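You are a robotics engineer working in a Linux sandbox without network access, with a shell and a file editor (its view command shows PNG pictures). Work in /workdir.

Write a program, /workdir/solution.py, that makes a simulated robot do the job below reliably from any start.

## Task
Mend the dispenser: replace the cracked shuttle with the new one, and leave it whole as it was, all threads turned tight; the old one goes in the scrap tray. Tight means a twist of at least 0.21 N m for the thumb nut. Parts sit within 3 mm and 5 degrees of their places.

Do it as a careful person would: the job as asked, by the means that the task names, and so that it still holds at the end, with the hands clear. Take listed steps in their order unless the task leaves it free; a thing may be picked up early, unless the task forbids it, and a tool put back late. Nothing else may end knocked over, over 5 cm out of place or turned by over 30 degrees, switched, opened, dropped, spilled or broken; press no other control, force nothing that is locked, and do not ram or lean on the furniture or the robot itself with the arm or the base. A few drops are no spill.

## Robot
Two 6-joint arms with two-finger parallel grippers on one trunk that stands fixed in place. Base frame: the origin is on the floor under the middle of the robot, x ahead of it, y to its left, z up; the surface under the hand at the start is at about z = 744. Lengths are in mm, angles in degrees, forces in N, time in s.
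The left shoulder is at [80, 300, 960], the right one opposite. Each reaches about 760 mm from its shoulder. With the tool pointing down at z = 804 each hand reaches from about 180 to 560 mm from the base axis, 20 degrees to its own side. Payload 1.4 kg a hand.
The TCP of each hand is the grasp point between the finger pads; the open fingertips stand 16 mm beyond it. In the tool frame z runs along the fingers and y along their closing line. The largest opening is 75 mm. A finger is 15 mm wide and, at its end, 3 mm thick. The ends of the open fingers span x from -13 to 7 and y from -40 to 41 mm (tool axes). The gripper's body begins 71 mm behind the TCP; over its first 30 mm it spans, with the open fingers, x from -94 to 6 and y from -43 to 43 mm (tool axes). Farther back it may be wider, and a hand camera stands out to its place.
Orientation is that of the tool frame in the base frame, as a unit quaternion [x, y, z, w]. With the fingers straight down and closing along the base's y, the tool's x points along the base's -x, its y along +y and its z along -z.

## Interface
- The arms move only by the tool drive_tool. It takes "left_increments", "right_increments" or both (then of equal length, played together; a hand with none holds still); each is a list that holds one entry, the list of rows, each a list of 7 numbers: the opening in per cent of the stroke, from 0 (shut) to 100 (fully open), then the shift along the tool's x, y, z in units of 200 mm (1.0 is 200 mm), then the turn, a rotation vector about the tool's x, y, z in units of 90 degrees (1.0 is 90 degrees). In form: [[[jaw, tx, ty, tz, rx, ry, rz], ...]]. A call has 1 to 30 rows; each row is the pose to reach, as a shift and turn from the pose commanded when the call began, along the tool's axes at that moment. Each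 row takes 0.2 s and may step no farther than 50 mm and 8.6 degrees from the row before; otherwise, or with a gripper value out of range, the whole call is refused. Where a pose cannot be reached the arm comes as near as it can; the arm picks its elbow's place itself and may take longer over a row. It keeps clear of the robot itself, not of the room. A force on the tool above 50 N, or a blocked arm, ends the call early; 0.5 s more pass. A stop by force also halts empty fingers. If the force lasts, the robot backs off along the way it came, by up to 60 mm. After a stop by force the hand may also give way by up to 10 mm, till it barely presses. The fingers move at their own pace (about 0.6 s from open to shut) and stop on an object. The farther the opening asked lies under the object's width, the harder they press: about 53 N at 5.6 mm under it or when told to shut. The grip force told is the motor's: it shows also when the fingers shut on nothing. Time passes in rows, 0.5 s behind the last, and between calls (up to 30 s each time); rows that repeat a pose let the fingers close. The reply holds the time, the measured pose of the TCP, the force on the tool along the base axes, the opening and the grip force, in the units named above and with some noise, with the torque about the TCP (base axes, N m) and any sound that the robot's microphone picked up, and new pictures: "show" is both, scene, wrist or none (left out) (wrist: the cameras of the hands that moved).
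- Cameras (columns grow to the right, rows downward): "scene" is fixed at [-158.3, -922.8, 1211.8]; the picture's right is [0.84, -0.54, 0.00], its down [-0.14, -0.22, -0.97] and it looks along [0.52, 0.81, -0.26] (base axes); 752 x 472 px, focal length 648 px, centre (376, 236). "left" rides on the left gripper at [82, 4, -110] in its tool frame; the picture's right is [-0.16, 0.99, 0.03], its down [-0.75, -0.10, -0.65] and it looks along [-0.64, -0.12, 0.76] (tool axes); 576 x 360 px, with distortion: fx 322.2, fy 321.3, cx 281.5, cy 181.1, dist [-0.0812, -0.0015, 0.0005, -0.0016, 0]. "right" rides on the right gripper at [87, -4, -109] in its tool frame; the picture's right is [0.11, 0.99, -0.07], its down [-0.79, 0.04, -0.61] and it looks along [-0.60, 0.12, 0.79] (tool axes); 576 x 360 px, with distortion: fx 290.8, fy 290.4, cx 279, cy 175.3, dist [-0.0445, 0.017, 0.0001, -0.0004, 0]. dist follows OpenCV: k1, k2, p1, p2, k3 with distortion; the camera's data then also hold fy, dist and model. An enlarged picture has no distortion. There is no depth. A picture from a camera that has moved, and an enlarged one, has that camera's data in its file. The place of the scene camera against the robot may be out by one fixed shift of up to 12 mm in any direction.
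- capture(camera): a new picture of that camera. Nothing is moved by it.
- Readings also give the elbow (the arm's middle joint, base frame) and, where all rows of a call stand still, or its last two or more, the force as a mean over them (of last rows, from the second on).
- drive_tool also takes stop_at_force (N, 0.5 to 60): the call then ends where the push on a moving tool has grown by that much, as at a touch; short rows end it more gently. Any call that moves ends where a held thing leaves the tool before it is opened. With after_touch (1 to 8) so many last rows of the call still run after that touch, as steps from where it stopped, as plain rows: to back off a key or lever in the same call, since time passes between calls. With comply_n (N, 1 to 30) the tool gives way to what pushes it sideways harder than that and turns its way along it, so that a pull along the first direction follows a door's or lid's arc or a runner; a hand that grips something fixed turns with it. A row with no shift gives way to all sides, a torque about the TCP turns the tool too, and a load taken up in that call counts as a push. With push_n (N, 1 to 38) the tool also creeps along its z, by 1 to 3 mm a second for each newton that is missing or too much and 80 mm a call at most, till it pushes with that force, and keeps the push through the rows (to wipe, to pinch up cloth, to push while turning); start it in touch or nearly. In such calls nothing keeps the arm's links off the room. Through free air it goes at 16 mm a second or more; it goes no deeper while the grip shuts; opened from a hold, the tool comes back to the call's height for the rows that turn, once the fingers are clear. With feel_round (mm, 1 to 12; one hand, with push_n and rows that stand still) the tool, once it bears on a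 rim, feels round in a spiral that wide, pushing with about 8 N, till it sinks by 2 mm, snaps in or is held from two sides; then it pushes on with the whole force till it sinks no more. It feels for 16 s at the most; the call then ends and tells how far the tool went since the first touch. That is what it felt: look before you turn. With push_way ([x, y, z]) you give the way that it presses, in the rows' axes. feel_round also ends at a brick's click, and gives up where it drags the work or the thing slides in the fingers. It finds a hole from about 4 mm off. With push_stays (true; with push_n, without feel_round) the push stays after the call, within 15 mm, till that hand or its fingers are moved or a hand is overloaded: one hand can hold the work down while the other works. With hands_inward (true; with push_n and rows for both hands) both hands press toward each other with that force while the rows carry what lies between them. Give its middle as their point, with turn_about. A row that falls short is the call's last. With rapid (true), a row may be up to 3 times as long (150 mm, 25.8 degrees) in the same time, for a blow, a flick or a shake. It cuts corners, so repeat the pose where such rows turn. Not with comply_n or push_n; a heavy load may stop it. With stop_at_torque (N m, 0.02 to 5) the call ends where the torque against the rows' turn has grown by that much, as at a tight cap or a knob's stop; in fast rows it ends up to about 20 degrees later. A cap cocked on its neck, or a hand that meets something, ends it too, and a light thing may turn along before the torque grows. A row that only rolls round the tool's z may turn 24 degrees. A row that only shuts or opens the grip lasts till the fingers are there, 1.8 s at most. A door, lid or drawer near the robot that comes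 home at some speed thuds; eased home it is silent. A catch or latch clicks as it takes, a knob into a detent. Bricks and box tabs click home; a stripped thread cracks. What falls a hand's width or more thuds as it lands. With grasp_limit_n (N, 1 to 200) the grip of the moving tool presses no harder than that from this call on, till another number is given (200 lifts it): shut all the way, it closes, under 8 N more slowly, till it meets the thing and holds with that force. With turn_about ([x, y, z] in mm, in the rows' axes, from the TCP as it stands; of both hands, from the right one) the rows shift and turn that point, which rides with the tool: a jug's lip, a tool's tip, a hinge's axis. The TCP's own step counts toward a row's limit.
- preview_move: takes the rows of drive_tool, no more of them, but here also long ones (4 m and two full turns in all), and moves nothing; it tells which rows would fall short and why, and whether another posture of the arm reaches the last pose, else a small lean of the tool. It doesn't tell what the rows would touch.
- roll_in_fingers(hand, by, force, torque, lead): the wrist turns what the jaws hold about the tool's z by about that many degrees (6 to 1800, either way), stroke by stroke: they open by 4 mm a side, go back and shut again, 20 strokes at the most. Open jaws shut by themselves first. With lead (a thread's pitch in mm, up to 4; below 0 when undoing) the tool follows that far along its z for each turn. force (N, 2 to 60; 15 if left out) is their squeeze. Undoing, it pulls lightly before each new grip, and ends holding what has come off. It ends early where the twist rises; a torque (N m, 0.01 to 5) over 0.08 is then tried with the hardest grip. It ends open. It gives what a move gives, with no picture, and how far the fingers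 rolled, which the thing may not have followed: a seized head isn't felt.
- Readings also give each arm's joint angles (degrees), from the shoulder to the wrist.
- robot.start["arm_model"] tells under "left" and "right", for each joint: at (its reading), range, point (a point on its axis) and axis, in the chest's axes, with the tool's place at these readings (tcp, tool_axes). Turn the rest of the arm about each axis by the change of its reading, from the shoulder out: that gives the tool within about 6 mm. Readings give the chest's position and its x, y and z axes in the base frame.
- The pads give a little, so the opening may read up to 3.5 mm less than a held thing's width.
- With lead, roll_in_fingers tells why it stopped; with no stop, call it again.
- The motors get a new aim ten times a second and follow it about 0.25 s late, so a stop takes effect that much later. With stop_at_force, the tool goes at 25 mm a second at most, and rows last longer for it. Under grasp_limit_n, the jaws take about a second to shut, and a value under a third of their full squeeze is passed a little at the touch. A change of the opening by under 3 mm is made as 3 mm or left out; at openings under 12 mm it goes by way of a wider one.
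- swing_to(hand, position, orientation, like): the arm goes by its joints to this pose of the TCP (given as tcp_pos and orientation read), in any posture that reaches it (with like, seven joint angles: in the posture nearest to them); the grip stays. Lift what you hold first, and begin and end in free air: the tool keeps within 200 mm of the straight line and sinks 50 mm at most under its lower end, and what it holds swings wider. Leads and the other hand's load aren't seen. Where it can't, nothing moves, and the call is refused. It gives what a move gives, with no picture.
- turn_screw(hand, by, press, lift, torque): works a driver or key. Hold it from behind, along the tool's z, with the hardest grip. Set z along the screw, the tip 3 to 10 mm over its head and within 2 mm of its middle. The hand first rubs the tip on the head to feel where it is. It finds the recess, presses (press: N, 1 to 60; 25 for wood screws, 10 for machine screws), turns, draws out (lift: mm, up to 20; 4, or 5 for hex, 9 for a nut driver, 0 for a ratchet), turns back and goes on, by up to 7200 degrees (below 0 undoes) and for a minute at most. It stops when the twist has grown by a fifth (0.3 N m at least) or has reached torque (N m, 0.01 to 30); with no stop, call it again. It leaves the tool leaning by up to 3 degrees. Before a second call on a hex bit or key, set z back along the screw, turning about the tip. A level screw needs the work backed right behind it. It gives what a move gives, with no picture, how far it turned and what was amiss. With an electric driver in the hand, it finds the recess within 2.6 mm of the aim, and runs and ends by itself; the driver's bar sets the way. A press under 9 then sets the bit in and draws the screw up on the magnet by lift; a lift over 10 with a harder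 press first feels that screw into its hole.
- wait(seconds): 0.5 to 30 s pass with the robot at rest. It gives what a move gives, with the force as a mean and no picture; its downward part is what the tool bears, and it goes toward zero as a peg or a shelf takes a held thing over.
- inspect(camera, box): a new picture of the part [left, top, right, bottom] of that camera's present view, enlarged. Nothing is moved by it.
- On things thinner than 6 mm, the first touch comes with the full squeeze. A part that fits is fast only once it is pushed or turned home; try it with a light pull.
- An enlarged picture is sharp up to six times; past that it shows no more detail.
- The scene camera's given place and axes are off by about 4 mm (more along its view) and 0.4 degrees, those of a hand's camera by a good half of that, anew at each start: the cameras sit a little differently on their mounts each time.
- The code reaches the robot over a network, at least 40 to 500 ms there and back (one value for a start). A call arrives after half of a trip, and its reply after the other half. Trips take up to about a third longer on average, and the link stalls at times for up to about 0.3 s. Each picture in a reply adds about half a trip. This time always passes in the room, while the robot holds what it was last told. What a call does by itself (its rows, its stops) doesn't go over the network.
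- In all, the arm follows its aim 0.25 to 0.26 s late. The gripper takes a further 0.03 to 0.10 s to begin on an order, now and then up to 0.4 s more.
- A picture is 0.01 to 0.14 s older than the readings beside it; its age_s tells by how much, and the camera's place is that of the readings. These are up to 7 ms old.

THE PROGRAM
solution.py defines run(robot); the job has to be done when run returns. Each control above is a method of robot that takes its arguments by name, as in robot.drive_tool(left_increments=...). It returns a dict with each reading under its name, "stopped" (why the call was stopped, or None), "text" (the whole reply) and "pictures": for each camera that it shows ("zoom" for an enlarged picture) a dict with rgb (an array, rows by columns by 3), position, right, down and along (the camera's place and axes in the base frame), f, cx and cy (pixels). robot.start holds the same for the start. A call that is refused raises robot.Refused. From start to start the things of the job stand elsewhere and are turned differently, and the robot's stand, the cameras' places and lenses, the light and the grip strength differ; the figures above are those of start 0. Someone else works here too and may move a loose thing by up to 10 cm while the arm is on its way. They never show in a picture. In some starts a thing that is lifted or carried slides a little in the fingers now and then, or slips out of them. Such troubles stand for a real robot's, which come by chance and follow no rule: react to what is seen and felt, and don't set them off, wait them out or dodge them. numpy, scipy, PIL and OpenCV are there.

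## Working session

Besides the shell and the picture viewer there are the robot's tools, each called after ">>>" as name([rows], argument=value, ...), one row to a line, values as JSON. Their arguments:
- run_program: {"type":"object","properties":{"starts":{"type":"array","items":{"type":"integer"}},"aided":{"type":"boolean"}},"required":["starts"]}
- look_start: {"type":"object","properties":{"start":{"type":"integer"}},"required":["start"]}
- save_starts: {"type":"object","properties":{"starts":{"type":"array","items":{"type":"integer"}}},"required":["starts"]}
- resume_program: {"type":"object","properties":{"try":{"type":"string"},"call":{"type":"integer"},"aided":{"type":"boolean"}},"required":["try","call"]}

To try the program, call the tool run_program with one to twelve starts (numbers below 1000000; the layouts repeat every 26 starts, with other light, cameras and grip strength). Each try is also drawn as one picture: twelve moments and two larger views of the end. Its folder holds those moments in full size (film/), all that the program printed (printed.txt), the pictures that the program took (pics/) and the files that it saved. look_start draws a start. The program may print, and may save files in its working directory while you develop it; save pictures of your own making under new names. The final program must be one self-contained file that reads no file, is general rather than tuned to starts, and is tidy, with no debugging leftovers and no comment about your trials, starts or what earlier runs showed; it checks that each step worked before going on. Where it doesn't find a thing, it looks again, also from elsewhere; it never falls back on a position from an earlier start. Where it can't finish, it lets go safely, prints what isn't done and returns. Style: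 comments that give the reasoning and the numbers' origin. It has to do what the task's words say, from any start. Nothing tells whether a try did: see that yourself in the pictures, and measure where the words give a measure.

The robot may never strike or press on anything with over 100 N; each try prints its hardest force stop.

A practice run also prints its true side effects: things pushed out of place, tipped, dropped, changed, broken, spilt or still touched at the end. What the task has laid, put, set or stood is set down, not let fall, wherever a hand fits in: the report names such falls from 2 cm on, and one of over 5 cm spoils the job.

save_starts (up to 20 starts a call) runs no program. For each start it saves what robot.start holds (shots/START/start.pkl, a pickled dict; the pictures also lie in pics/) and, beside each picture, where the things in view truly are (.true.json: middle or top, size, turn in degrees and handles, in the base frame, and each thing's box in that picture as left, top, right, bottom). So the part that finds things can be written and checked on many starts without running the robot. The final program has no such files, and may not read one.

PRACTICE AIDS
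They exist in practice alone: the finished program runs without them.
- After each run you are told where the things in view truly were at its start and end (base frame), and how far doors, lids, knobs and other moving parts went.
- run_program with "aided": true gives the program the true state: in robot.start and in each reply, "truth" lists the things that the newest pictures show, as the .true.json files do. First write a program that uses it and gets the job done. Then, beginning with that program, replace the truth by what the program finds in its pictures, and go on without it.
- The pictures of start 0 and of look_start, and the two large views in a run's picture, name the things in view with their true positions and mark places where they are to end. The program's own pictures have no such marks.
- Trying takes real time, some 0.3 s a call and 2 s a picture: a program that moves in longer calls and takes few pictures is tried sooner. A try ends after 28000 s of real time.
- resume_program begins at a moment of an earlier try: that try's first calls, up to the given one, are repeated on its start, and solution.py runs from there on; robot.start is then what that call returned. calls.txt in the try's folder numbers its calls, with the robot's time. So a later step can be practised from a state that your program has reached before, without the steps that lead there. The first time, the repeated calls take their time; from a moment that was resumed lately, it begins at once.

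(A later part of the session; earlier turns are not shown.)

```bash
cd /workdir; for s in 5 12 18 20 22 25; do echo "== $s $(grep CHECKP runs/019_start$s/log.txt)"; grep EXP runs/019_start$s/log.txt | sed 's/ *EXP//' | tr '\n' ';'; echo; done; grep -h stop_at runs/019_start5/log.txt | tail -2 | cut -c1-420
```

```text
== 5     CHECKPOINT 0 call 37 real 62.07
 0.1 0 True 14.95 -0.06 0.01 -143.0 [-16.0, 0.0]; 0.1 1 True 1.17 -0.13 -0.07 -143.0 [-15.0, -2.0]; 0.25 0 True 9.84 -0.09 -0.05 -143.0 [-24.0, -1.0]; 0.25 1 True 15.56 -0.15 -0.14 -143.0 [-24.0, -16.0]; 0.35 0 True 5.19 -0.06 -0.01 -143.0 [-29.0, -16.0]; 0.35 1 True 8.46 -0.14 -0.09 -143.0 [-29.0, -24.0]; 0.5 0 True 14.41 -0.11 -0.02 -143.0 [-38.0, -24.0]; 0.5 1 True 19.85 -0.07 -0.07 -143.0 [-38.0, -34.0];
== 12     CHECKPOINT 0 call 34 real 67.95
 0.1 0 True 2.05 -0.08 -0.09 -101.0 [-2.0, 0.0]; 0.1 1 True 2.2 -0.06 -0.05 -101.0 [-2.0, -3.0]; 0.25 0 True 18.12 -0.08 -0.08 -101.0 [-20.0, -3.0]; 0.25 1 True 19.25 -0.08 -0.1 -101.0 [-20.0, -22.0]; 0.35 0 True 12.64 -0.1 -0.08 -101.0 [-27.0, -22.0]; 0.35 1 True 4.49 -0.11 -0.08 -101.0 [-27.0, -26.0]; 0.5 0 True 23.82 -0.12 -0.13 -101.0 [-36.0, -26.0]; 0.5 1 True 24.17 -0.17 -0.09 -101.0 [-36.0, -34.0];
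== 18     CHECKPOINT 0 call 36 real 67.44
 0.1 0 True 5.97 -0.04 0.0 -165.0 [-5.0, 0.0]; 0.1 1 True 1.96 -0.08 -0.07 -165.0 [-5.0, -2.0]; 0.25 0 True 19.43 -0.07 -0.07 -165.0 [-24.0, -2.0]; 0.25 1 True 12.43 -0.04 -0.05 -165.0 [-24.0, -13.0]; 0.35 0 True 4.15 -0.09 -0.07 -165.0 [-28.0, -13.0]; 0.35 1 True 9.95 -0.03 -0.02 -165.0 [-28.0, -22.0]; 0.5 0 False 42.85 0.3 0.36 -165.0 [-36.0, -22.0]; 0.5 1 True 41.48 -0.06 -0.02 -165.0 [-36.0, -33.0];
== 20     CHECKPOINT 0 call 37 real 67.03
 0.1 0 True 7.47 -0.08 -0.08 -93.0 [-7.0, 0.0]; 0.1 1 True 2.31 -0.15 -0.11 -93.0 [-7.0, -2.0]; 0.25 0 True 21.79 -0.1 -0.08 -93.0 [-22.0, -2.0]; 0.25 1 True 14.56 0.0 -0.06 -93.0 [-22.0, -16.0]; 0.35 0 True 5.83 -0.04 0.03 -93.0 [-28.0, -16.0]; 0.35 1 True 21.44 -0.06 -0.02 -93.0 [-28.0, -27.0]; 0.5 0 False 42.63 0.35 0.33 -93.0 [-32.0, -27.0]; 0.5 1 False 42.07 0.45 0.39 -93.0 [-32.0, -29.0];
== 22     CHECKPOINT 0 call 37 real 72.3
 0.1 0 True 4.75 -0.12 -0.06 -101.0 [0.0, 1.0]; 0.1 1 True 6.51 -0.07 -0.07 -101.0 [0.0, -6.0]; 0.25 0 True 17.56 -0.05 -0.06 -101.0 [-17.0, -6.0]; 0.25 1 True 12.03 -0.1 -0.09 -101.0 [-17.0, -17.0]; 0.35 0 True 9.75 -0.08 -0.03 -101.0 [-26.0, -17.0]; 0.35 1 True 9.76 -0.02 0.02 -101.0 [-26.0, -27.0]; 0.5 0 True 5.97 -0.1 -0.02 -101.0 [-32.0, -27.0]; 0.5 1 True 7.59 -0.11 -0.09 -101.0 [-32.0, -33.0];
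== 25     CHECKPOINT 0 call 37 real 72.43
 0.1 0 True 5.43 -0.09 -0.01 -112.0 [-6.0, 0.0]; 0.1 1 True 2.11 -0.12 -0.08 -112.0 [-6.0, -2.0]; 0.25 0 True 16.16 -0.11 -0.07 -112.0 [-21.0, -2.0]; 0.25 1 True 12.75 -0.09 -0.06 -112.0 [-21.0, -15.0]; 0.35 0 True 4.79 -0.22 -0.09 -112.0 [-26.0, -15.0]; 0.35 1 True 6.98 -0.09 -0.06 -112.0 [-26.0, -21.0]; 0.5 0 True 18.45 -0.19 -0.05 -112.0 [-38.0, -21.0]; 0.5 1 True 15.88 -0.2 -0.17 -112.0 [-38.0, -32.0];
    #110 drive L 15r stop_at_torque=0.5 t151.1 p[523.1,271.8,916.8] F[-5.4,1.1,-0.2] M[0.13,0.04,-0.09] w21.4 g57.1 stopped in row 7 (left hand): the torque grew by the amount asked; the commanded pose is now the measured one
    #121 drive L 15r stop_at_torque=0.5 t166.4 p[447.9,215.5,916.9] F[-1.1,0.9,-0.6] M[-0.04,-0.01,-0.07] w21.8 g57.0 stopped in row 9 (left hand): the torque grew by the amount asked; the commanded pose is now the measured one
```

```bash
cd /workdir && ls && wc -l lib/*.py && cat lib/i_nuts.py
```

```text
lib
old
pics
runs
shots
solution.py
src
start0
summ.py
tools
   155 lib/a_geometry.py
   159 lib/b_shapes.py
   201 lib/c_vision.py
   254 lib/d_arm.py
    51 lib/debug.py
   102 lib/e_room.py
   115 lib/f_find.py
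   310 lib/g_scene.py
   166 lib/h_handling.py
   225 lib/i_nuts.py
   348 lib/j_job.py
  2086 total
# ---------------------------------------------------------------------------
# The thumb nuts
# ---------------------------------------------------------------------------

PITCH = 1.  # of a 6 mm thread
# The twist reading includes up to 0.12 N m of the joints' friction, so this leaves well over the 0.21 asked.
TIGHT, SNUG = 0.45, 0.25


class NutHand:
    """A hand at a nut on its rod. It is tilted, since the arm can't point straight down this far out and
    this high, and so it turns the nut by swinging round it, stroke by stroke."""

    def __init__(self, scene, nut, rod):
        self.scene, self.nut, self.rod = scene, nut, rod
        seat, options = scene.at(rod, 0, NUT_SEAT)[:3, 3], []
        for arm, tilt in itertools.product(scene.arms, (25, 33, 41)):
            room = scene.room(arm, *scene.things, alone=True)
            headings = bearing(seat - arm.linkage.root) + np.arange(-80, 81, 5)
            free = [room.merit([shift(*seat + z * UP) @ nut_grasp(h, tilt) for z in (0, 20)], 42) > 0.5 for h in headings]
            for good, run in itertools.groupby(zip(free, headings), key=lambda entry: entry[0]):
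                run = [heading for _, heading in run]
                options.append((good * (run[-1] - run[0]) - 1.5 * tilt, arm, tilt, run[0], run[-1]))
        _, self.arm, self.tilt, self.low, self.high = max(options, key=lambda option: option[0])
        if max(option[0] for option in options) < -20:
            raise Trouble("neither arm can turn the nut where it is")
        self.middle, self.opening = (self.low + self.high) / 2, nut.width + 17
        log('NUTHAND', self.arm.side, self.tilt, self.low, self.high)  #DBG
        if nut.carrier is not scene.other(self.arm):
            scene.stand_by(scene.other(self.arm))

    @property
    def rise(self):
        """How far the nut stands over its seat."""
        return self.nut.local[2, 3] - NUT_SEAT * self.scene.size

    @rise.setter
    def rise(self, height):
        self.nut.put(self.scene.at(self.rod, 0, NUT_SEAT) @ shift(z=height), self.scene.base)

    def heading(self):
        return self.middle + wrap(bearing(self.arm.where()[:3, 1]) - 90 - self.middle)

    def at(self, heading, higher=0.):
        return shift(*self.nut.where()[:3, 3] + higher * UP) @ nut_grasp(heading, self.tilt)

    def arc(self, start, end, pace, press=0.):
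        count = max(1, math.ceil(abs(end - start) / pace))
        return [self.arm.pressing(self.at(h), -press * UP) for h in np.linspace(start, end, count + 1)[1:]]

    def measure(self, closely=False):
        """See where the hand is, and how high the nut stands."""
        views = self.scene.look(self.arm, *[apply(self.nut.where(), 5 * UP), 70] * closely)
        if not self.scene.refine(views, self.nut, (0.2, 0.2, 3, 0.5, 0.5, 0.01)):
            raise Trouble("the thumb nut isn't seen on its rod")
        self.rise = self.rise
        log('RISE', self.rise)  #DBG

    def approach(self, heading):
        self.scene.go(self.arm, self.at(heading, 30), self.opening)
        self.measure()
        self.arm.move(self.at(heading, 24))
        self.arm.way_out = 30 * UP
        self.arm.settle(self.at(heading, 1), 2.5)

    def stroke(self, start, end, press=0., pace=20.):
        """Open, swing to the start, shut and turn the nut to the end."""
        now = self.heading()
        back, turn = self.arc(now, start, 20), self.arc(start, end, pace, press)
        loosen = self.arc(now, now, 1) * 2 if self.arm.opening == 0 else []
        openings = [0, self.opening][:len(loosen)] + [self.opening] * (len(back) + 1) + [0] * (len(turn) + 1)
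        self.arm.play(loosen + back + back[-1:] * 2 + turn, openings)
        if not self.arm.holds(self.nut.width):
            raise Trouble("the fingers have missed the thumb nut")
        self.rise += PITCH * (end - start) / 360
        log('  twist', self.twist())  #DBG

    def twist(self):
        return self.arm.twist(self.nut.where()[:3, 3])

    def let_go(self):
        self.arm.release(self.opening)
        self.arm.leave()

    def break_loose(self):
        """The first short turn. The dispenser stands free, so it is pressed down, harder if it turns along."""
        for press in (4, 12, 20):
            before = self.scene.base.where()
            self.stroke(self.middle - 8, self.middle, press, 2)
            self.arm.play(self.arc(self.heading(), self.heading(), 1))
            self.measure()
            if abs(offset(before, self.scene.base.where())[5]) < 3:
                return
        raise Trouble("the thumb nut sits so fast that the dispenser turns along")

    def unscrew(self):
        """Ends with the nut in the hand, over its rod."""
        self.approach(self.middle - 8)
        self.break_loose()
        turned = measured = 0.
        while turned < 12 * 360:
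            self.stroke(self.low, self.high)
            turned += self.high - self.low
            if turned - measured > 600:
                self.measure()
                measured = turned
            # About five turns of thread hold it. A light pull then lifts it 9 mm or more, but before that under 4.
            if self.rise > 4.4 or turned > 6 * 360:
                grasp, height = inv(self.arm.where()) @ self.nut.where(), self.arm.where()[2, 3]
                self.arm.play([self.arm.pressing(self.at(self.high, 14))] * 2)
                log('PULL', self.rise, self.arm.where()[2, 3] - height)  #DBG
                if self.arm.where()[2, 3] - height > 6:
                    self.nut.put(upright((self.arm.where() @ grasp)[:3, 3], self.heading() - 90), self.arm)
                    self.arm.way_out = 12 * UP
                    self.arm.leave()
                    return
        raise Trouble("the thumb nut doesn't come off")

    def handy(self, room, point, opening):
        """The heading from which the fingers have most room around a nut at this point."""
        headings = np.arange(self.low, self.high + 1, 5)
        merits = [room.merit([shift(*point + z * UP) @ nut_grasp(h, self.tilt) for z in (8, 30)], opening)
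                  - abs(h - self.middle) / 500 for h in headings]
        return headings[np.argmax(merits)]

    def park(self):
        """Stand the nut on the top plate, between its rod and the knob: a short way, and nowhere to fall."""
        scene, spare = self.scene, 11
        heading = self.handy(scene.room(self.arm, self.nut), scene.at(0.56 * self.rod, 0, NUT_SEAT)[:3, 3],
                             self.nut.width + spare)

        def spot():
            return self.upright_at(scene.at(0.56 * self.rod, 0, NUT_SEAT)[:3, 3], heading)

        scene.go(self.arm, shift(z=28) @ spot() @ inv(self.nut.local))
        scene.see_load(scene.look(self.arm), self.nut)
        scene.set_down(self.nut, spot(), spare, 28 * UP)
        self.nut.put(self.nut.where(), scene.top)
        scene.see(self.arm, self.nut)

    def upright_at(self, point, heading):
        """The held nut's pose when it stands at a point, with the hand at a heading."""
        return upright(point, heading + math.copysign(90, self.nut.local[1, 0]))

    def fetch(self):
        scene, nut = self.scene, self.nut
        if not nut.known():
            scene.seek(nut)
            scene.stand_by(scene.other(self.arm))
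        room, point = scene.room(self.arm, nut), nut.where()[:3, 3]
        if point[2] > scene.at(z=NUT_SEAT - 10)[2, 3]:
            grasp = nut_grasp(self.handy(room, point, nut.width + 13), self.tilt)
        else:
            grasp = max((nut_grasp(heading, tilt) for tilt in (25, 12, 41) for heading in range(0, 360, 10)),
                        key=lambda g: room.merit([shift(*point + z * UP) @ g for z in (4, 30)], nut.width + 13))
        scene.take(self.arm, nut, inv(nut.where()) @ shift(*point) @ grasp, 13, 28 * UP)

    def set_on_rod(self):
        """The nut drops 6 mm onto the rod if it comes down within a millimetre of it; else it stays on top."""
        scene, arm = self.scene, self.arm
        heading = np.clip(self.heading(), self.low + 10, self.high - 10)

        def over(height, aside=0 * UP):
            top = scene.at(self.rod, 0, ROD_TOP)[:3, 3]
            return self.upright_at(top + aside + height * UP, heading) @ inv(self.nut.local)

        scene.go(arm, over(17))
        arm.way_out = 20 * UP
        arm.settle(over(6), 2)
        for attempt in range(12):
            # The first tries go to the place seen, the later ones round it in a widening spiral.
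            aside = 0.6 * math.sqrt(max(attempt - 1, 0)) * about(2, 137 * attempt)[:, 0]
            if attempt % 3 == 0:
                if not scene.see_load(scene.look(arm, scene.at(self.rod, 0, ROD_TOP + 3)[:3, 3], 65), self.nut):
                    raise Trouble("the thumb nut lies askew in the fingers")
            arm.settle(over(3, aside), 1.)
            miss = arm.glide(over(-4, aside), 2.5, -UP, tremor=0.6)
            scene.feel_load(self.nut)
            log('PECK', attempt, miss)  #DBG
            if miss[2] > -1.5:
                self.rise = (ROD_TOP - NUT_SEAT) * scene.size - 6
                arm.way_out = 30 * UP
                return
            arm.move(over(6))
        raise Trouble("the thumb nut doesn't go onto its rod")

    def run_down(self):
        """Screw the nut down to just over the plate. Alone it can't be tightened: it would only tip the plate."""
        for _ in range(9):
            before = self.rise
            angle = (self.rise - (1.2 if self.rise > 2 else 0.3)) / PITCH * 360
            count = math.ceil(min(angle, 720) / (self.high - self.low))
            for _ in range(count):
                half = min(angle, 720) / count / 2
                self.stroke(self.middle + half, self.middle - half, 1.5)
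                if self.twist() > SNUG + 0.1:
                    break
            fast = self.twist() > SNUG + 0.1
            self.measure(bool(self.rise < 2))
            if self.rise < (1 if fast else 0.45):
                return
            if fast and before - self.rise < 0.2:
                self.stroke(self.low, self.high)
        raise Trouble(f"the thumb nut stays {self.rise:.1f} mm over the plate")

    def wring(self, wanted):
        """Turn on slowly for a part of a turn. Returns whether the twist has come up to the one wanted."""
        start = min(self.high, self.middle + 45)
        self.approach(start)
        if self.rise < -1.5:
            raise Trouble("the thumb nut goes on sinking without getting tight")
        self.stroke(start, start, 4)
        # A stop comes a quarter second late, which at this pace is 2 degrees.
        stopped = self.arm.play(self.arc(start, max(self.low + 15, start - 54), 1.8, 4), stop_at_torque=0.1)
        heading, twist = self.heading(), self.twist()
        log('WRING', stopped, start - heading, twist)  #DBG
        if stopped or twist > SNUG:
            # The wrist winds up by 0.17 N m a degree, so steps of this size can't overshoot much.
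            while twist < wanted and heading > self.low:
                heading -= np.clip((wanted + 0.05 - twist) / 0.13, 0.5, 3)
                self.arm.play(self.arc(heading, heading, 1, 4))
                twist = self.twist()
                log('  wind', start - heading, start - self.heading(), twist)  #DBG
        self.let_go()
        return twist >= wanted
```

```bash
cd /workdir && cat lib/j_job.py
```

```text
# ---------------------------------------------------------------------------
# The shuttles
# ---------------------------------------------------------------------------

# A shuttle's depth is how far its nose is inside the channel. Its stop is behind the guide plate from 60 on.
HOME, PAST, OUT = NOSE - MOUTH, 69., -14.
# The stop needs the plate 11 mm up; at 19 the top plate would come off the rods.
LIFT = 15.7


class Exchange:
    """Two hands at the dispenser: the holder raises the hopper by an end of its guide plate, along the rods,
    while the puller slides a shuttle through under it by the knob."""

    def __init__(self, scene):
        self.scene, self.weight, options = scene, 1.5, []
        for self.holder, self.end, self.tilt in itertools.product(scene.arms, (-1, 1), (61, 56)):
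            options.append((max(self.merit(self.puller, grasp) for grasp in self.knob_grasps()),
                            self.holder, self.end, self.tilt))
        merit, self.holder, self.end, self.tilt = max(options, key=lambda option: option[0])
        log('EXCHANGE', merit, self.holder.side, self.end, self.tilt)  #DBG
        if merit < 0.1:
            raise Trouble("the two hands can't both get at the dispenser as it stands")

    @property
    def puller(self):
        return self.scene.other(self.holder)

    def knob_grasps(self):
        """Any steeper, and the fingers' heels meet the top plate; any flatter, and the camera meets the table."""
        return [hand_at((0, -52 * self.scene.size, 8), 90, tilt) for tilt in (42, 45, 48)]

    def plate_grasp(self):
        size = self.scene.size
        return hand_at((43 * size * self.end, 0, GUIDE_SEAT * size + 1), 90 + 90 * self.end, self.tilt)

    def station(self, depth, pitch, height=0., aside=0.):
        """A shuttle's pose on its way. With its knob raised (pitch), the hand clears the robot's stand."""
        nose = self.scene.at(0, MOUTH + depth, CHANNEL_FLOOR) @ shift(aside, 0, height)
        pitch *= np.interp(depth, (30, 50, PAST), (1, 0.75, 0))
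        return nose @ pose(about(0, -pitch)) @ shift(y=-NOSE * self.scene.size)

    def depth(self, shuttle):
        return (inv(self.scene.base.where()) @ shuttle.where())[1, 3] / self.scene.size + HOME

    def course(self, grasp):
        """The merit of the puller's whole way with this grasp, and the pitch to do it with."""
        scene = self.scene
        holding = scene.room(self.holder, scene.base, *[t for t in scene.things if t.carrier], alone=True)
        grips = [scene.at(x * self.end, 0, z) @ self.plate_grasp() for x, z in ((0, LIFT), (0, 0), (45, 20))]
        hold = holding.merit(grips, scene.hopper.width + 14)
        if hold <= 0:
            return hold, 0
        room = scene.room(self.puller, scene.old, scene.new, alone=True)
        home = room.merit([self.station(HOME, 0) @ grasp], SHUTTLE_WIDTH * scene.size)
        room.other = self.holder.balls(self.holder.angles_for(grips[0]), scene.hopper.width)
        return max((min(hold, home, room.merit([self.station(depth, pitch) @ grasp for depth in (OUT, 12, 30, 50, 60, PAST)],
                                               SHUTTLE_WIDTH * scene.size)) - pitch / 100, pitch) for pitch in (0, 4, 8, 12))

    def merit(self, arm, grasp):
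        from_the_front = grasp[1, 2] > 0.5 and grasp[1, 3] < -40
        return self.course(grasp)[0] if arm is self.puller and from_the_front else 0.

    def hold_up(self):
        """Raise the hopper by finding its weight. Pulled up by position alone it would stick, then jump."""
        scene, arm = self.scene, self.holder
        goal, point = scene.at(z=LIFT) @ inv(scene.hopper.local), scene.at(z=GUIDE_SEAT + LIFT)[:3, 3]
        softness = np.radians(SOFTNESS) @ arm.levers(goal, point)[:, 2] ** 2
        for _ in range(10):
            arm.glide(goal, 5, self.weight * UP, point, 0.8)
            scene.feel_load(scene.hopper)
            miss = scene.at(z=LIFT)[2, 3] - scene.hopper.where()[2, 3]
            log('LIFT', self.weight, miss, softness)  #DBG
            if abs(miss) < 0.7:
                return
            self.weight = min(self.weight + 0.75 * miss / softness, 9)
        if abs(miss) > 2:
            raise Trouble("the hopper doesn't rise as it should")

    def lift(self):
        scene = self.scene
        way_out = scene.base.where()[:3, :3] @ [45 * self.end, 0, 20]
        scene.take(self.holder, scene.hopper, self.plate_grasp(), 14, way_out)
        # The rods keep the plate in place, so here it is the hand that the grip has squared up.
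        scene.look(self.holder)
        scene.hopper.put(scene.base.where(), self.holder)
        self.hold_up()

    def check_gap(self, views):
        """The puller's camera looks straight into the gap. The plate may have sagged in the holder's fingers."""
        scene = self.scene
        if scene.refine(views, scene.hopper, (0.05, 0.05, 3, 0.05, 1.5, 0.05), scene.at(z=GUIDE_SEAT + LIFT)[:3, 3]):
            miss = scene.at(z=LIFT)[2, 3] - scene.hopper.where()[2, 3]
            log('GAP', miss, lean(scene.hopper.where()))  #DBG
            if abs(miss) > 1 or lean(scene.hopper.where()) > 2.5:
                self.hold_up()

    def take_knob(self, shuttle):
        scene = self.scene
        grasp = max(self.knob_grasps(), key=lambda g: self.merit(self.puller, g))
        scene.stand_by(self.holder)
        scene.take(self.puller, shuttle, grasp, 18, scene.base.where()[:3, :3] @ [0, -25, 25])
        scene.see_load(scene.look(self.puller), shuttle)

    def slide(self, shuttle, depths, height):
        """Slide the held shuttle on in stages, each too short to drag the dispenser if it is blocked."""
        pitch = self.course(inv(shuttle.local))[1]
        for depth in depths:
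            way = self.scene.base.where()[:3, 1] * np.sign(depth - self.depth(shuttle))
            for push in (0, 1.2, 2.5):
                lag = self.puller.glide(self.station(depth, pitch, height) @ inv(shuttle.local), 6, push * way, tremor=0.7) @ way
                self.scene.feel_load(shuttle)
                log('SLIDE', depth, push, lag)  #DBG
                if lag < 5:
                    break
            else:
                raise Trouble(f"the {shuttle.name} sticks {HOME - self.depth(shuttle):.0f} mm from home")

    def draw_out(self):
        scene, old = self.scene, self.scene.old
        self.take_knob(old)
        if self.depth(old) > PAST:
            self.slide(old, [PAST], 0.5)
        self.lift()
        self.check_gap(scene.look(self.puller))
        self.slide(old, [depth for depth in (50, 30, 8, OUT) if depth < self.depth(old)], 1)
        scene.lower_hopper()
        self.puller.way_out = 5 * UP
        scene.see_load(scene.look(self.puller), old)
        if self.depth(old) > 0:
            raise Trouble("the cracked shuttle is still in the channel")

    def enter(self):
        """Bring the new shuttle's nose into the channel, which is only 2 mm wider. A miss merely bends the wrist."""
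        scene, arm, new = self.scene, self.puller, self.scene.new
        pitch = self.course(inv(new.local))[1]
        for aside, height in ((0, 2), (0, 2), (0.8, 2.5), (-0.8, 2.5), (0, 3.5), (0, 0.8), (1.6, 2), (-1.6, 2)):
            arm.settle(self.station(-7, pitch, height, aside) @ inv(new.local))
            views = scene.look(arm, scene.at(0, MOUTH, GUIDE_SEAT + 6)[:3, 3], 100)
            self.check_gap(views)
            if not scene.see_load(views, new):
                raise Trouble("the new shuttle isn't seen in the fingers")
            arm.settle(self.station(-4, pitch, height, aside) @ inv(new.local), 0.9)
            log('NOSE', (inv(self.station(0, pitch)) @ new.where() @ [0, NOSE * scene.size, 0, 1])[:3] - [0, NOSE * scene.size, 0])  #DBG
            arm.glide(self.station(10, pitch, height, aside) @ inv(new.local), 2.5, tremor=0.8)
            log('ENTER', aside, height, self.depth(new))  #DBG
            if self.depth(new) > 5.5:
                return
        raise Trouble("the new shuttle doesn't go into the channel")

    def slide_in(self):
        scene, arm, new = self.scene, self.puller, self.scene.new
        if new.carrier is scene.base:
            self.take_knob(new)
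        else:
            scene.bring(new, [(1.5, grasp) for grasp in self.knob_grasps()], self.merit)
            scene.go(arm, self.station(OUT - 12, self.course(inv(new.local))[1], 6) @ inv(new.local))
            scene.see_load(scene.look(arm), new)
            arm.way_out = 5 * UP
        if self.depth(new) < PAST - 5:
            self.lift()
            if self.depth(new) < 5:
                self.enter()
            self.slide(new, [depth for depth in (30, 50, PAST) if depth > self.depth(new)], 1.5)
            scene.see_load(scene.look(arm), new)
            self.slide(new, [PAST] * bool(self.depth(new) < PAST - 4), 1)
            scene.lower_hopper()
        # The channel's end wall is the shuttle's place.
        self.slide(new, [HOME - 4], 0.5)
        arm.glide(self.station(HOME, 0) @ inv(new.local), 4, 2 * scene.base.where()[:3, 1], tremor=0.6)
        scene.leave_in_channel(new)
        scene.see(arm, new)
        log('HOME', self.depth(new) - HOME)  #DBG
        if new.carrier is not scene.base or self.depth(new) < HOME - 2:
            raise Trouble("the new shuttle isn't home")


# ---------------------------------------------------------------------------
# The job
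# ---------------------------------------------------------------------------

class Job(Handling):
    """Each step goes on from wherever the things are, so it can be tried again after trouble."""

    def lower_hopper(self):
        arm = self.hopper.carrier
        if arm.holds(self.hopper.width):
            arm.glide(self.base.where() @ inv(self.hopper.local), 6, 0.5 * UP, tremor=0.7)
        self.hopper.put(self.base.where(), self.base)
        arm.release(self.hopper.width + 14)
        self.stand_by(arm)

    def leave_in_channel(self, shuttle):
        arm, depth = shuttle.carrier, (inv(self.base.where()) @ shuttle.where())[1, 3]
        shuttle.put(self.at(z=CHANNEL_FLOOR) @ shift(y=min(depth, 0)), self.base)
        arm.release(shuttle.width + 18)
        arm.way_out = self.base.where()[:3, :3] @ [0, -25, 25]
        arm.leave()

    def in_channel(self, shuttle):
        x, y, z = apply(inv(self.at(0, MOUTH, CHANNEL_FLOOR)) @ shuttle.where(), [0, NOSE * self.size, 0])
        return abs(x) < 8 and abs(z) < 10 and 0 < y < 110

    def take_off(self, nut, rod):
        hand = NutHand(self, nut, rod)
        if nut.carrier is self.base:
            hand.unscrew()
        elif nut.carrier is None:
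            hand.fetch()
        if nut.carrier is not self.top:
            hand.park()

    def tray_spot(self, arm, grasp):
        """The best place in the tray for the cracked shuttle in this grasp, with its merit."""
        room, best = self.room(arm, self.old, alone=True), (0., None)
        # Held by the knob, it is let down nose first, so that the slanting fingers stay clear of the rim.
        lie = shift(y=NOSE * self.size) @ pose(about(0, -6 * (grasp[1, 3] < -40))) @ shift(y=-(NOSE + 3) * self.size)
        for end, turn, x, y in itertools.product((0, 180), (0, -12, 12, -24, 24), (0, -12, 12), (0, -6, 6)):
            spot = self.tray.where() @ upright((x, y, TRAY_FLOOR), end + turn) @ lie
            merit = min(room.gaps(apply(spot, self.old.body.dots) * [1, 1, 0] + (self.tray.where()[2, 3] + 28) * UP).min() / 15, 1.5)
            if merit > best[0]:
                best = max(best, (min(merit, room.merit([spot @ grasp, shift(*HOVER) @ spot @ grasp], self.old.width + 12)), spot),
                           key=lambda option: option[0])
        return best[0] - 0.15, best[1]

    def scrap(self):
        old = self.old
        if old.carrier is self.base:
            Exchange(self).draw_out()
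        if not old.known():
            self.seek(old)
        if not self.in_tray():
            if not self.tray.known():
                self.seek(self.tray)
            arm = self.bring(old, shuttle_grasps(self.size), lambda a, grasp: self.tray_spot(a, grasp)[0])
            self.stand_by(self.other(arm))
            self.go(arm, shift(*HOVER) @ self.tray_spot(arm, inv(old.local))[1] @ inv(old.local))
            views = [self.picture(arm)]
            self.see_load(views, old)
            if not self.refine(views, self.tray, (6, 6, 3, 0.7, 0.7, 2)):
                self.tray.lose()
                raise Trouble("the scrap tray isn't where it was")
            spot = self.tray_spot(arm, inv(old.local))[1]
            if spot is None:
                raise Trouble("the hand can't get into the scrap tray")
            self.set_down(old, spot, 12)
            self.face(arm, self.tray.where()[:3, 3], 0, 0, 300)
            views = [self.picture(arm)]
            self.note(self.tray, views)
            if not self.refine(views, old, (8, 8, 3, 1, 1, 6)) and not self.note(old, views):
                old.lose()
            if not self.in_tray():
                raise Trouble("the cracked shuttle isn't seen in the scrap tray")

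    def in_tray(self):
        if not (self.old.known() and self.tray.known()) or self.old.carrier:
            return False
        corners = apply(inv(self.tray.where()) @ self.old.where(), self.old.body.starts)
        return (np.abs(corners[:, :2]) < self.tray.body.starts[:, :2].max(0) + 2).all()

    def put_on(self, nut, rod):
        hand = NutHand(self, nut, rod)
        if nut.carrier is self.base:
            hand.approach(hand.middle)
        else:
            if nut.carrier is not hand.arm:
                hand.fetch()
            hand.set_on_rod()
        hand.run_down()
        hand.let_go()

    def tighten(self):
        """By turns, so that the plate stays level: snug, tight, and once more as each may ease the other."""
        hands = [NutHand(self, nut, rod) for nut, rod in zip(self.nuts, (-ROD_X, ROD_X))][::-1]
        for wanted in (SNUG, TIGHT, TIGHT):
            if not any(all([hand.wring(wanted) for hand in hands]) for _ in range(8)):
                raise Trouble("the thumb nuts don't get tight")

    def back_off(self):
        """After trouble: note what has been lost, let go of what is fast in the dispenser, and come out."""
        for arm in sorted(self.arms, key=lambda a: a is self.hopper.carrier):
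            load = next((t for t in self.things if t.carrier is arm), None)
            if load is self.hopper:
                self.lower_hopper()
            elif load in (self.old, self.new) and self.in_channel(load):
                if self.hopper.carrier is not self.base:
                    self.lower_hopper()
                self.leave_in_channel(load)
            elif load is None or not arm.holds(load.width):
                if load is not None:
                    load.lose()
                if arm.opening == 0:
                    arm.release(min(max(arm.width(), 25) + 15, STROKE))
            arm.leave()

    def give_up(self):
        """Lay down what is still in a hand, and fold the arms."""
        for thing in self.things:
            with contextlib.suppress(Trouble):
                if thing.carrier in self.arms:
                    room = self.room(thing.carrier, thing)
                    for _, spot in self.free_spots(thing):
                        if self.ease(room, spot @ inv(thing.local)) > 0.5:
                            self.go(thing.carrier, shift(*HOVER) @ spot @ inv(thing.local))
                            self.set_down(thing, spot, 26)
                            break
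        self.fold()

    def fold(self):
        for arm in self.arms:
            with contextlib.suppress(Trouble):
                self.stand_by(arm)

    def steps(self):
        rods = list(zip(("first", "second"), self.nuts, (-ROD_X, ROD_X)))
        return ([("finding the things", self.survey)]
                + [(f"taking off the {name} nut", functools.partial(self.take_off, *rod)) for name, *rod in rods]
                + [("scrapping the cracked shuttle", self.scrap),
                   ("fitting the new shuttle", lambda: Exchange(self).slide_in())]
                + [(f"putting back the {name} nut", functools.partial(self.put_on, *rod)) for name, *rod in rods]
                + [("tightening the nuts", self.tighten)])

    def attempt(self, name, step):
        for _ in range(5):
            try:
                step()
                return True
            except Trouble as trouble:
                print(f"Trouble in {name}: {trouble}.")
                log('TROUBLE', name, trouble)  #DBG
            for _ in range(3):
                with contextlib.suppress(Trouble):
                    self.back_off()
                    break
        return False


def run(robot):
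    job = Job(robot)
    steps = job.steps()
    while steps and job.attempt(*steps[0]):
        steps.pop(0)
    if steps:
        job.give_up()
        print("Not done: " + "; ".join(name for name, _ in steps) + ".")
    else:
        job.fold()
        print("Done: the new shuttle is in, both nuts are tight, and the cracked shuttle lies in the scrap tray.")
```

```bash
cd /workdir && cat lib/a_geometry.py lib/b_shapes.py
```

```text
import contextlib
import functools
import itertools
import math

import cv2
import numpy as np
from scipy.ndimage import binary_fill_holes
from scipy.optimize import least_squares
from scipy.spatial.distance import cdist
from scipy.spatial.transform import Rotation


class Trouble(Exception):
    """A step did not work; the text says what was seen or felt."""


# ---------------------------------------------------------------------------
# Poses (4 x 4 matrices, mm and degrees)
# ---------------------------------------------------------------------------

def rot(vector):
    return Rotation.from_rotvec(np.radians(vector)).as_matrix()


def rotvec(R):
    return np.degrees(Rotation.from_matrix(R[:3, :3]).as_rotvec())


def about(axis, angle):
    """Rotation about x (0), y (1) or z (2)."""
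    c, s = math.cos(math.radians(angle)), math.sin(math.radians(angle))
    i, j = (axis + 1) % 3, (axis + 2) % 3
    R = np.eye(3)
    R[i, i], R[i, j], R[j, i], R[j, j] = c, -s, s, c
    return R


def pose(R, p=(0, 0, 0)):
    T = np.eye(4)
    T[:3, :3], T[:3, 3] = R, p
    return T


def shift(x=0., y=0., z=0.):
    return pose(np.eye(3), (x, y, z))


def upright(p, yaw):
    return pose(about(2, yaw), p)


def inv(T):
    return pose(T[:3, :3].T, -T[:3, :3].T @ T[:3, 3])


def apply(T, points):
    return np.asarray(points, float) @ T[:3, :3].T + T[:3, 3]


def nudged(T, step, pivot=None):
    """T shifted by step[:3] and turned by step[3:] about a pivot (its own origin if none)."""
    pivot = T[:3, 3] if pivot is None else pivot
    R = rot(step[3:])
    return pose(R @ T[:3, :3], R @ (T[:3, 3] - pivot) + pivot + step[:3])


def offset(T, goal):
    """The step that nudged() needs to bring T to the goal."""
    return np.r_[goal[:3, 3] - T[:3, 3], rotvec(goal[:3, :3] @ T[:3, :3].T)]


def norm(v):
    return float(np.linalg.norm(v))


def wrap(angle):
    return (angle + 180) % 360 - 180


def bearing(v):
    return math.degrees(math.atan2(v[1], v[0]))


def lean(T):
    """Angle of the z axis from upright."""
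    return math.degrees(math.acos(np.clip(T[2, 2], -1, 1)))


def hand_axes(heading, tilt):
    """Tool axes with a level closing line, the fingers tilted from straight down toward the heading."""
    return about(2, heading) @ about(1, 180 - tilt)


# ---------------------------------------------------------------------------
# Kinematics
# ---------------------------------------------------------------------------

class Linkage:
    """Closed-form kinematics of an arm, with the lengths and ranges of robot.start["arm_model"].

    The six angles are: azimuth, three pitches (each 0 when straight on), wrist yaw, roll.
    """

    def __init__(self, start, side):
        model = start["arm_model"][side]
        point, axis = np.array(model["point"]), np.array(model["axis"])
        wrist = point[5] + axis[5] * ((point[6] - point[5]) @ axis[5])
        self.root = np.r_[point[0, :2], point[1, 2] + start["chest position"][2]]
        self.crank = norm((point[1] - point[0])[:2])
        self.lengths = [norm(point[3] - point[1]), norm(point[4] - point[3]), norm(wrist - point[4])]
        self.hand = np.array(model["tool_axes"]) @ (model["tcp"] - wrist) * [1, 0, 1]
        # The forearm is cranked, so the elbow's and the wrist's readings differ from the plain bends.
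        upper, fore = point[3] - point[1], point[4] - point[3]
        cranked = model["at"][3] - math.degrees(math.acos(upper @ fore / norm(upper) / norm(fore)))
        span = np.array(model["range"])
        turn = np.abs(span[0]).min()
        self.limits = np.array([[-turn, turn], span[1], [0, span[3, 1] - cranked],
                                span[4] + cranked, span[5] - 90, span[6]])

    def frames(self, q):
        """Poses of shoulder, elbow, wrist pitch joint, wrist point and tool."""
        R = about(2, q[0])
        p = self.root + self.crank * R[:, 0]
        chain = []
        for angle, length in zip(q[1:4], self.lengths):
            R = R @ about(1, angle)
            chain.append(pose(R, p))
            p = p + length * R[:, 2]
        chain.append(pose(R, p))
        R = R @ about(0, q[4]) @ about(2, q[5])
        return chain + [pose(R, p + R @ self.hand)]

    def tool(self, q):
        return self.frames(q)[-1]

    def angles(self, T):
        """Joint angles for a tool pose. Beyond reach the elbow's comes out below zero."""
        upper, fore, link = self.lengths
        w = T[:3, 3] - T[:3, :3] @ self.hand - self.root
        azimuth = bearing(w)
        R = about(2, -azimuth) @ T[:3, :3]
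        pitch = math.atan2(R[0, 2], R[2, 2]) % (2 * math.pi)
        out = math.hypot(w[0], w[1]) - self.crank - link * math.sin(pitch)
        up = w[2] - link * math.cos(pitch)
        c = (out ** 2 + up ** 2 - upper ** 2 - fore ** 2) / (2 * upper * fore)
        elbow = math.acos(max(c, -1)) if c < 1 else -math.sqrt(2 * (c - 1))
        shoulder = math.atan2(out, up) - math.atan2(fore * math.sin(elbow), upper + fore * math.cos(elbow))
        return np.r_[azimuth, np.degrees([shoulder, elbow, pitch - shoulder - elbow,
                                          math.asin(np.clip(-R[1, 2], -1, 1)), math.atan2(R[1, 0], R[1, 1])])]

    def slack(self, q):
        """Degrees left to the nearest end. A nearly straight elbow counts as near an end."""
        room = np.minimum(q - self.limits[:, 0], self.limits[:, 1] - q)
        return min(room.min(), (q[2] - 12) / 2)
# ---------------------------------------------------------------------------
# Shapes
# ---------------------------------------------------------------------------

def disc(radius, x=0., y=0.):
    a = np.linspace(0, 2 * np.pi, 32, endpoint=False)
    return np.c_[x + radius * np.cos(a), y + radius * np.sin(a)]


def rect(x0, x1, y0, y1, corner=0.):
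    middles = [(x1 - corner, y1 - corner), (x0 + corner, y1 - corner),
               (x0 + corner, y0 + corner), (x1 - corner, y0 + corner)]
    if not corner:
        return np.array(middles, float)
    arcs = [np.radians(90 * k + np.linspace(0, 90, 4)) for k in range(4)]
    return np.vstack([m + corner * np.c_[np.cos(a), np.sin(a)] for m, a in zip(middles, arcs)])


class Prism:
    """An upright convex prism. A hole shows only its mouth and hides nothing."""

    def __init__(self, outline, low, high, hole=False, seam=True):
        self.low, self.high, self.hole, self.seam = low, high, hole, seam
        ahead = np.roll(outline, -1, 0)
        side = ahead - outline
        self.normal = np.c_[side[:, 1], -side[:, 0]] / np.linalg.norm(side, axis=1)[:, None]
        self.reach = (self.normal * outline).sum(1)
        self.sharp = (self.normal * np.roll(self.normal, 1, 0)).sum(1) < 0.6
        one = np.ones(len(outline))
        self.planes = np.vstack([np.c_[self.normal, 0 * one], [0, 0, -1], [0, 0, 1]])
        self.levels = np.r_[self.reach, -low, high]
        # Edges in the order: lower rim, upper rim, uprights.
        self.starts = np.vstack([np.c_[outline, low * one], np.c_[outline, high * one], np.c_[outline, low * one]])
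        self.ends = np.vstack([np.c_[ahead, low * one], np.c_[ahead, high * one], np.c_[outline, high * one]])
        self.middle = self.starts[:2 * len(one)].mean(0)
        self.radius = np.linalg.norm(self.starts - self.middle, axis=1).max()

    def shown(self, eye):
        """Which edges are creases or outlines as seen from the eye."""
        front = (self.normal @ eye[:2] > self.reach) & (not self.hole)
        return np.r_[(front & self.seam) | (eye[2] < self.low), front | (eye[2] > self.high),
                     (front != np.roll(front, 1)) | (front & self.sharp)]

    def hides(self, eye, rays, grow):
        """Which of the lines from the eye to eye + ray pass through the prism."""
        to = self.middle - eye
        near = to @ to - (rays @ to) ** 2 / (rays * rays).sum(1) < (self.radius + 2 * abs(grow)) ** 2
        if near.any():
            rate = rays[near] @ self.planes.T
            t = (self.levels + grow - self.planes @ eye) / np.where(rate == 0, 1e-9, rate)
            enter, leave = np.where(rate < 0, t, 0).max(1), np.where(rate >= 0, t, 1).min(1)
            near[near] = np.maximum(enter, 0) < np.minimum(leave, 1)
        return near


class Body:
    """A rigid thing made of prisms, at some multiple of their size."""

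    def __init__(self, prisms, size=1.):
        self.prisms, self.size = prisms, size
        self.starts = np.vstack([p.starts for p in prisms]) * size
        self.spans = np.vstack([p.ends for p in prisms]) * size - self.starts

    def edges(self, eye, step):
        """Points and directions along the edges that face the eye, a visual angle `step` apart."""
        on = np.concatenate([p.shown(eye / self.size) for p in self.prisms])
        starts, spans = self.starts[on], self.spans[on]
        to = starts + spans / 2 - eye
        angle = np.linalg.norm(np.cross(spans, to), axis=1) / (to * to).sum(1)
        total = np.r_[0, np.cumsum(angle)]
        at = np.arange(step / 2, total[-1], step)
        i = np.searchsorted(total, at, "right") - 1
        return (starts[i] + ((at - total[i]) / angle[i])[:, None] * spans[i],
                spans[i] / np.linalg.norm(spans[i], axis=1)[:, None])

    def hides(self, eye, points, grow):
        eye, hidden = eye / self.size, np.zeros(len(points), bool)
        rays = points / self.size - eye
        for prism in self.prisms:
            if not prism.hole:
                hidden |= prism.hides(eye, rays, grow)
        return hidden

    def blocks(self):
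        """The corners of each solid prism."""
        return [p.starts[:2 * len(p.reach)] * self.size for p in self.prisms if not p.hole]

    def dots(self):
        """Points on the edges, about 12 mm apart."""
        points = np.vstack([self.starts + t * self.spans for t in np.linspace(0, 1, 9)])
        return points[np.unique(np.round(points / 12), axis=0, return_index=True)[1]]


class Parts:
    """The dispenser's parts. The figures are the product's proportions, measured in enlarged pictures
    and stated for a plate length of 126 mm; `size` is this specimen's multiple of that.

    Dispenser frame: origin on the table under the hopper, x along the plates, y away from the bead cup.
    A nut's origin is the middle of its underside, a shuttle's the point of its underside that
    belongs under the hopper.
    """

    def __init__(self, size):
        self.size = size
        rods = [Prism(disc(2.9, x), 66.5, 163.6) for x in (-50, 50)]
        plate = rect(-63, 63, -26, 26, 5.4)
        self.base = Body([Prism(rect(-66.7, 66.7, -86.8, 75.6), 3.5, 9.8),
                          Prism(rect(-29.7, 29.7, -78.4, -26), 9.8, 21.7),
                          Prism(rect(-27.4, 27.4, -76, -27), 9.8, 21.7, hole=True),
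                          Prism(rect(-62.8, 62.8, -25.9, 72), 9.8, 49.6),
                          Prism(rect(-62.8, -16.9, -25.9, 72), 49.6, 66.5, seam=False),
                          Prism(rect(16.9, 62.8, -25.9, 72), 49.6, 66.5, seam=False)] + rods, size)
        self.hopper = Body([Prism(plate, 66.6, 74.6), Prism(disc(24.5), 74.6, 144.9)], size)
        self.top = Body([Prism(plate, 144.9, 152.6), Prism(disc(8.8), 152.6, 170.1)], size)
        self.nut = Body([Prism(disc(8), 0, 4), Prism(disc(12.5), 4, 15),
                         Prism(disc(3.6), 0, 15, hole=True)], size)
        self.shuttle = Body([Prism(rect(-16, 16, -46, 66), 0, 15.8),
                             Prism(rect(-15.6, 15.6, -59.5, -46.2), 0.3, 29.4),
                             Prism(rect(-15.9, 15.9, 58.2, 66), 15.8, 27.5, seam=False),
                             Prism(disc(6), 0, 15.8, hole=True)], size)


# Landmarks in the same frames and at the same size.
ROD_X, ROD_TOP, NUT_SEAT, GUIDE_SEAT = 50., 164., 152.6, 66.6
CHANNEL_FLOOR, MOUTH = 50., -26.
NOSE, KNOB = 66., -52.8
NUT_WIDTH, SHUTTLE_WIDTH, KNOB_WIDTH, PLATE_WIDTH = 25., 32., 13.3, 52.
TRAY_RIM, TRAY_FLOOR = 30., 4.


def tray_body(half_width, half_length, height):
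    """Four walls, 3 mm thick."""
    w, n = half_width, half_length
    walls = [rect(x - 1.5, x + 1.5, -n, n) for x in (-w, w)] + [rect(-w, w, y - 1.5, y + 1.5) for y in (-n, n)]
    return Body([Prism(wall, 0, height) for wall in walls] + [Prism(rect(-w, w, -n, n), 0, 1.)])


class Thing:
    """A body, and where it is believed to be: on a carrier (a thing or a hand), on the table, or unknown."""

    def __init__(self, name, carrier=None, local=None, colour=None):
        self.name, self.carrier, self.local, self.colour = name, carrier, local, colour
        self.body, self.width, self.last_seen = None, None, None

    def known(self):
        return self.local is not None and (not isinstance(self.carrier, Thing) or self.carrier.known())

    def where(self):
        return self.local if self.carrier is None else self.carrier.where() @ self.local

    def put(self, T, carrier=None):
        self.carrier, self.local = carrier, T if carrier is None else inv(carrier.where()) @ T

    def lose(self):
        self.last_seen, self.carrier, self.local = self.where(), None, None

    def placed(self):
        return self.body, self.where()
```

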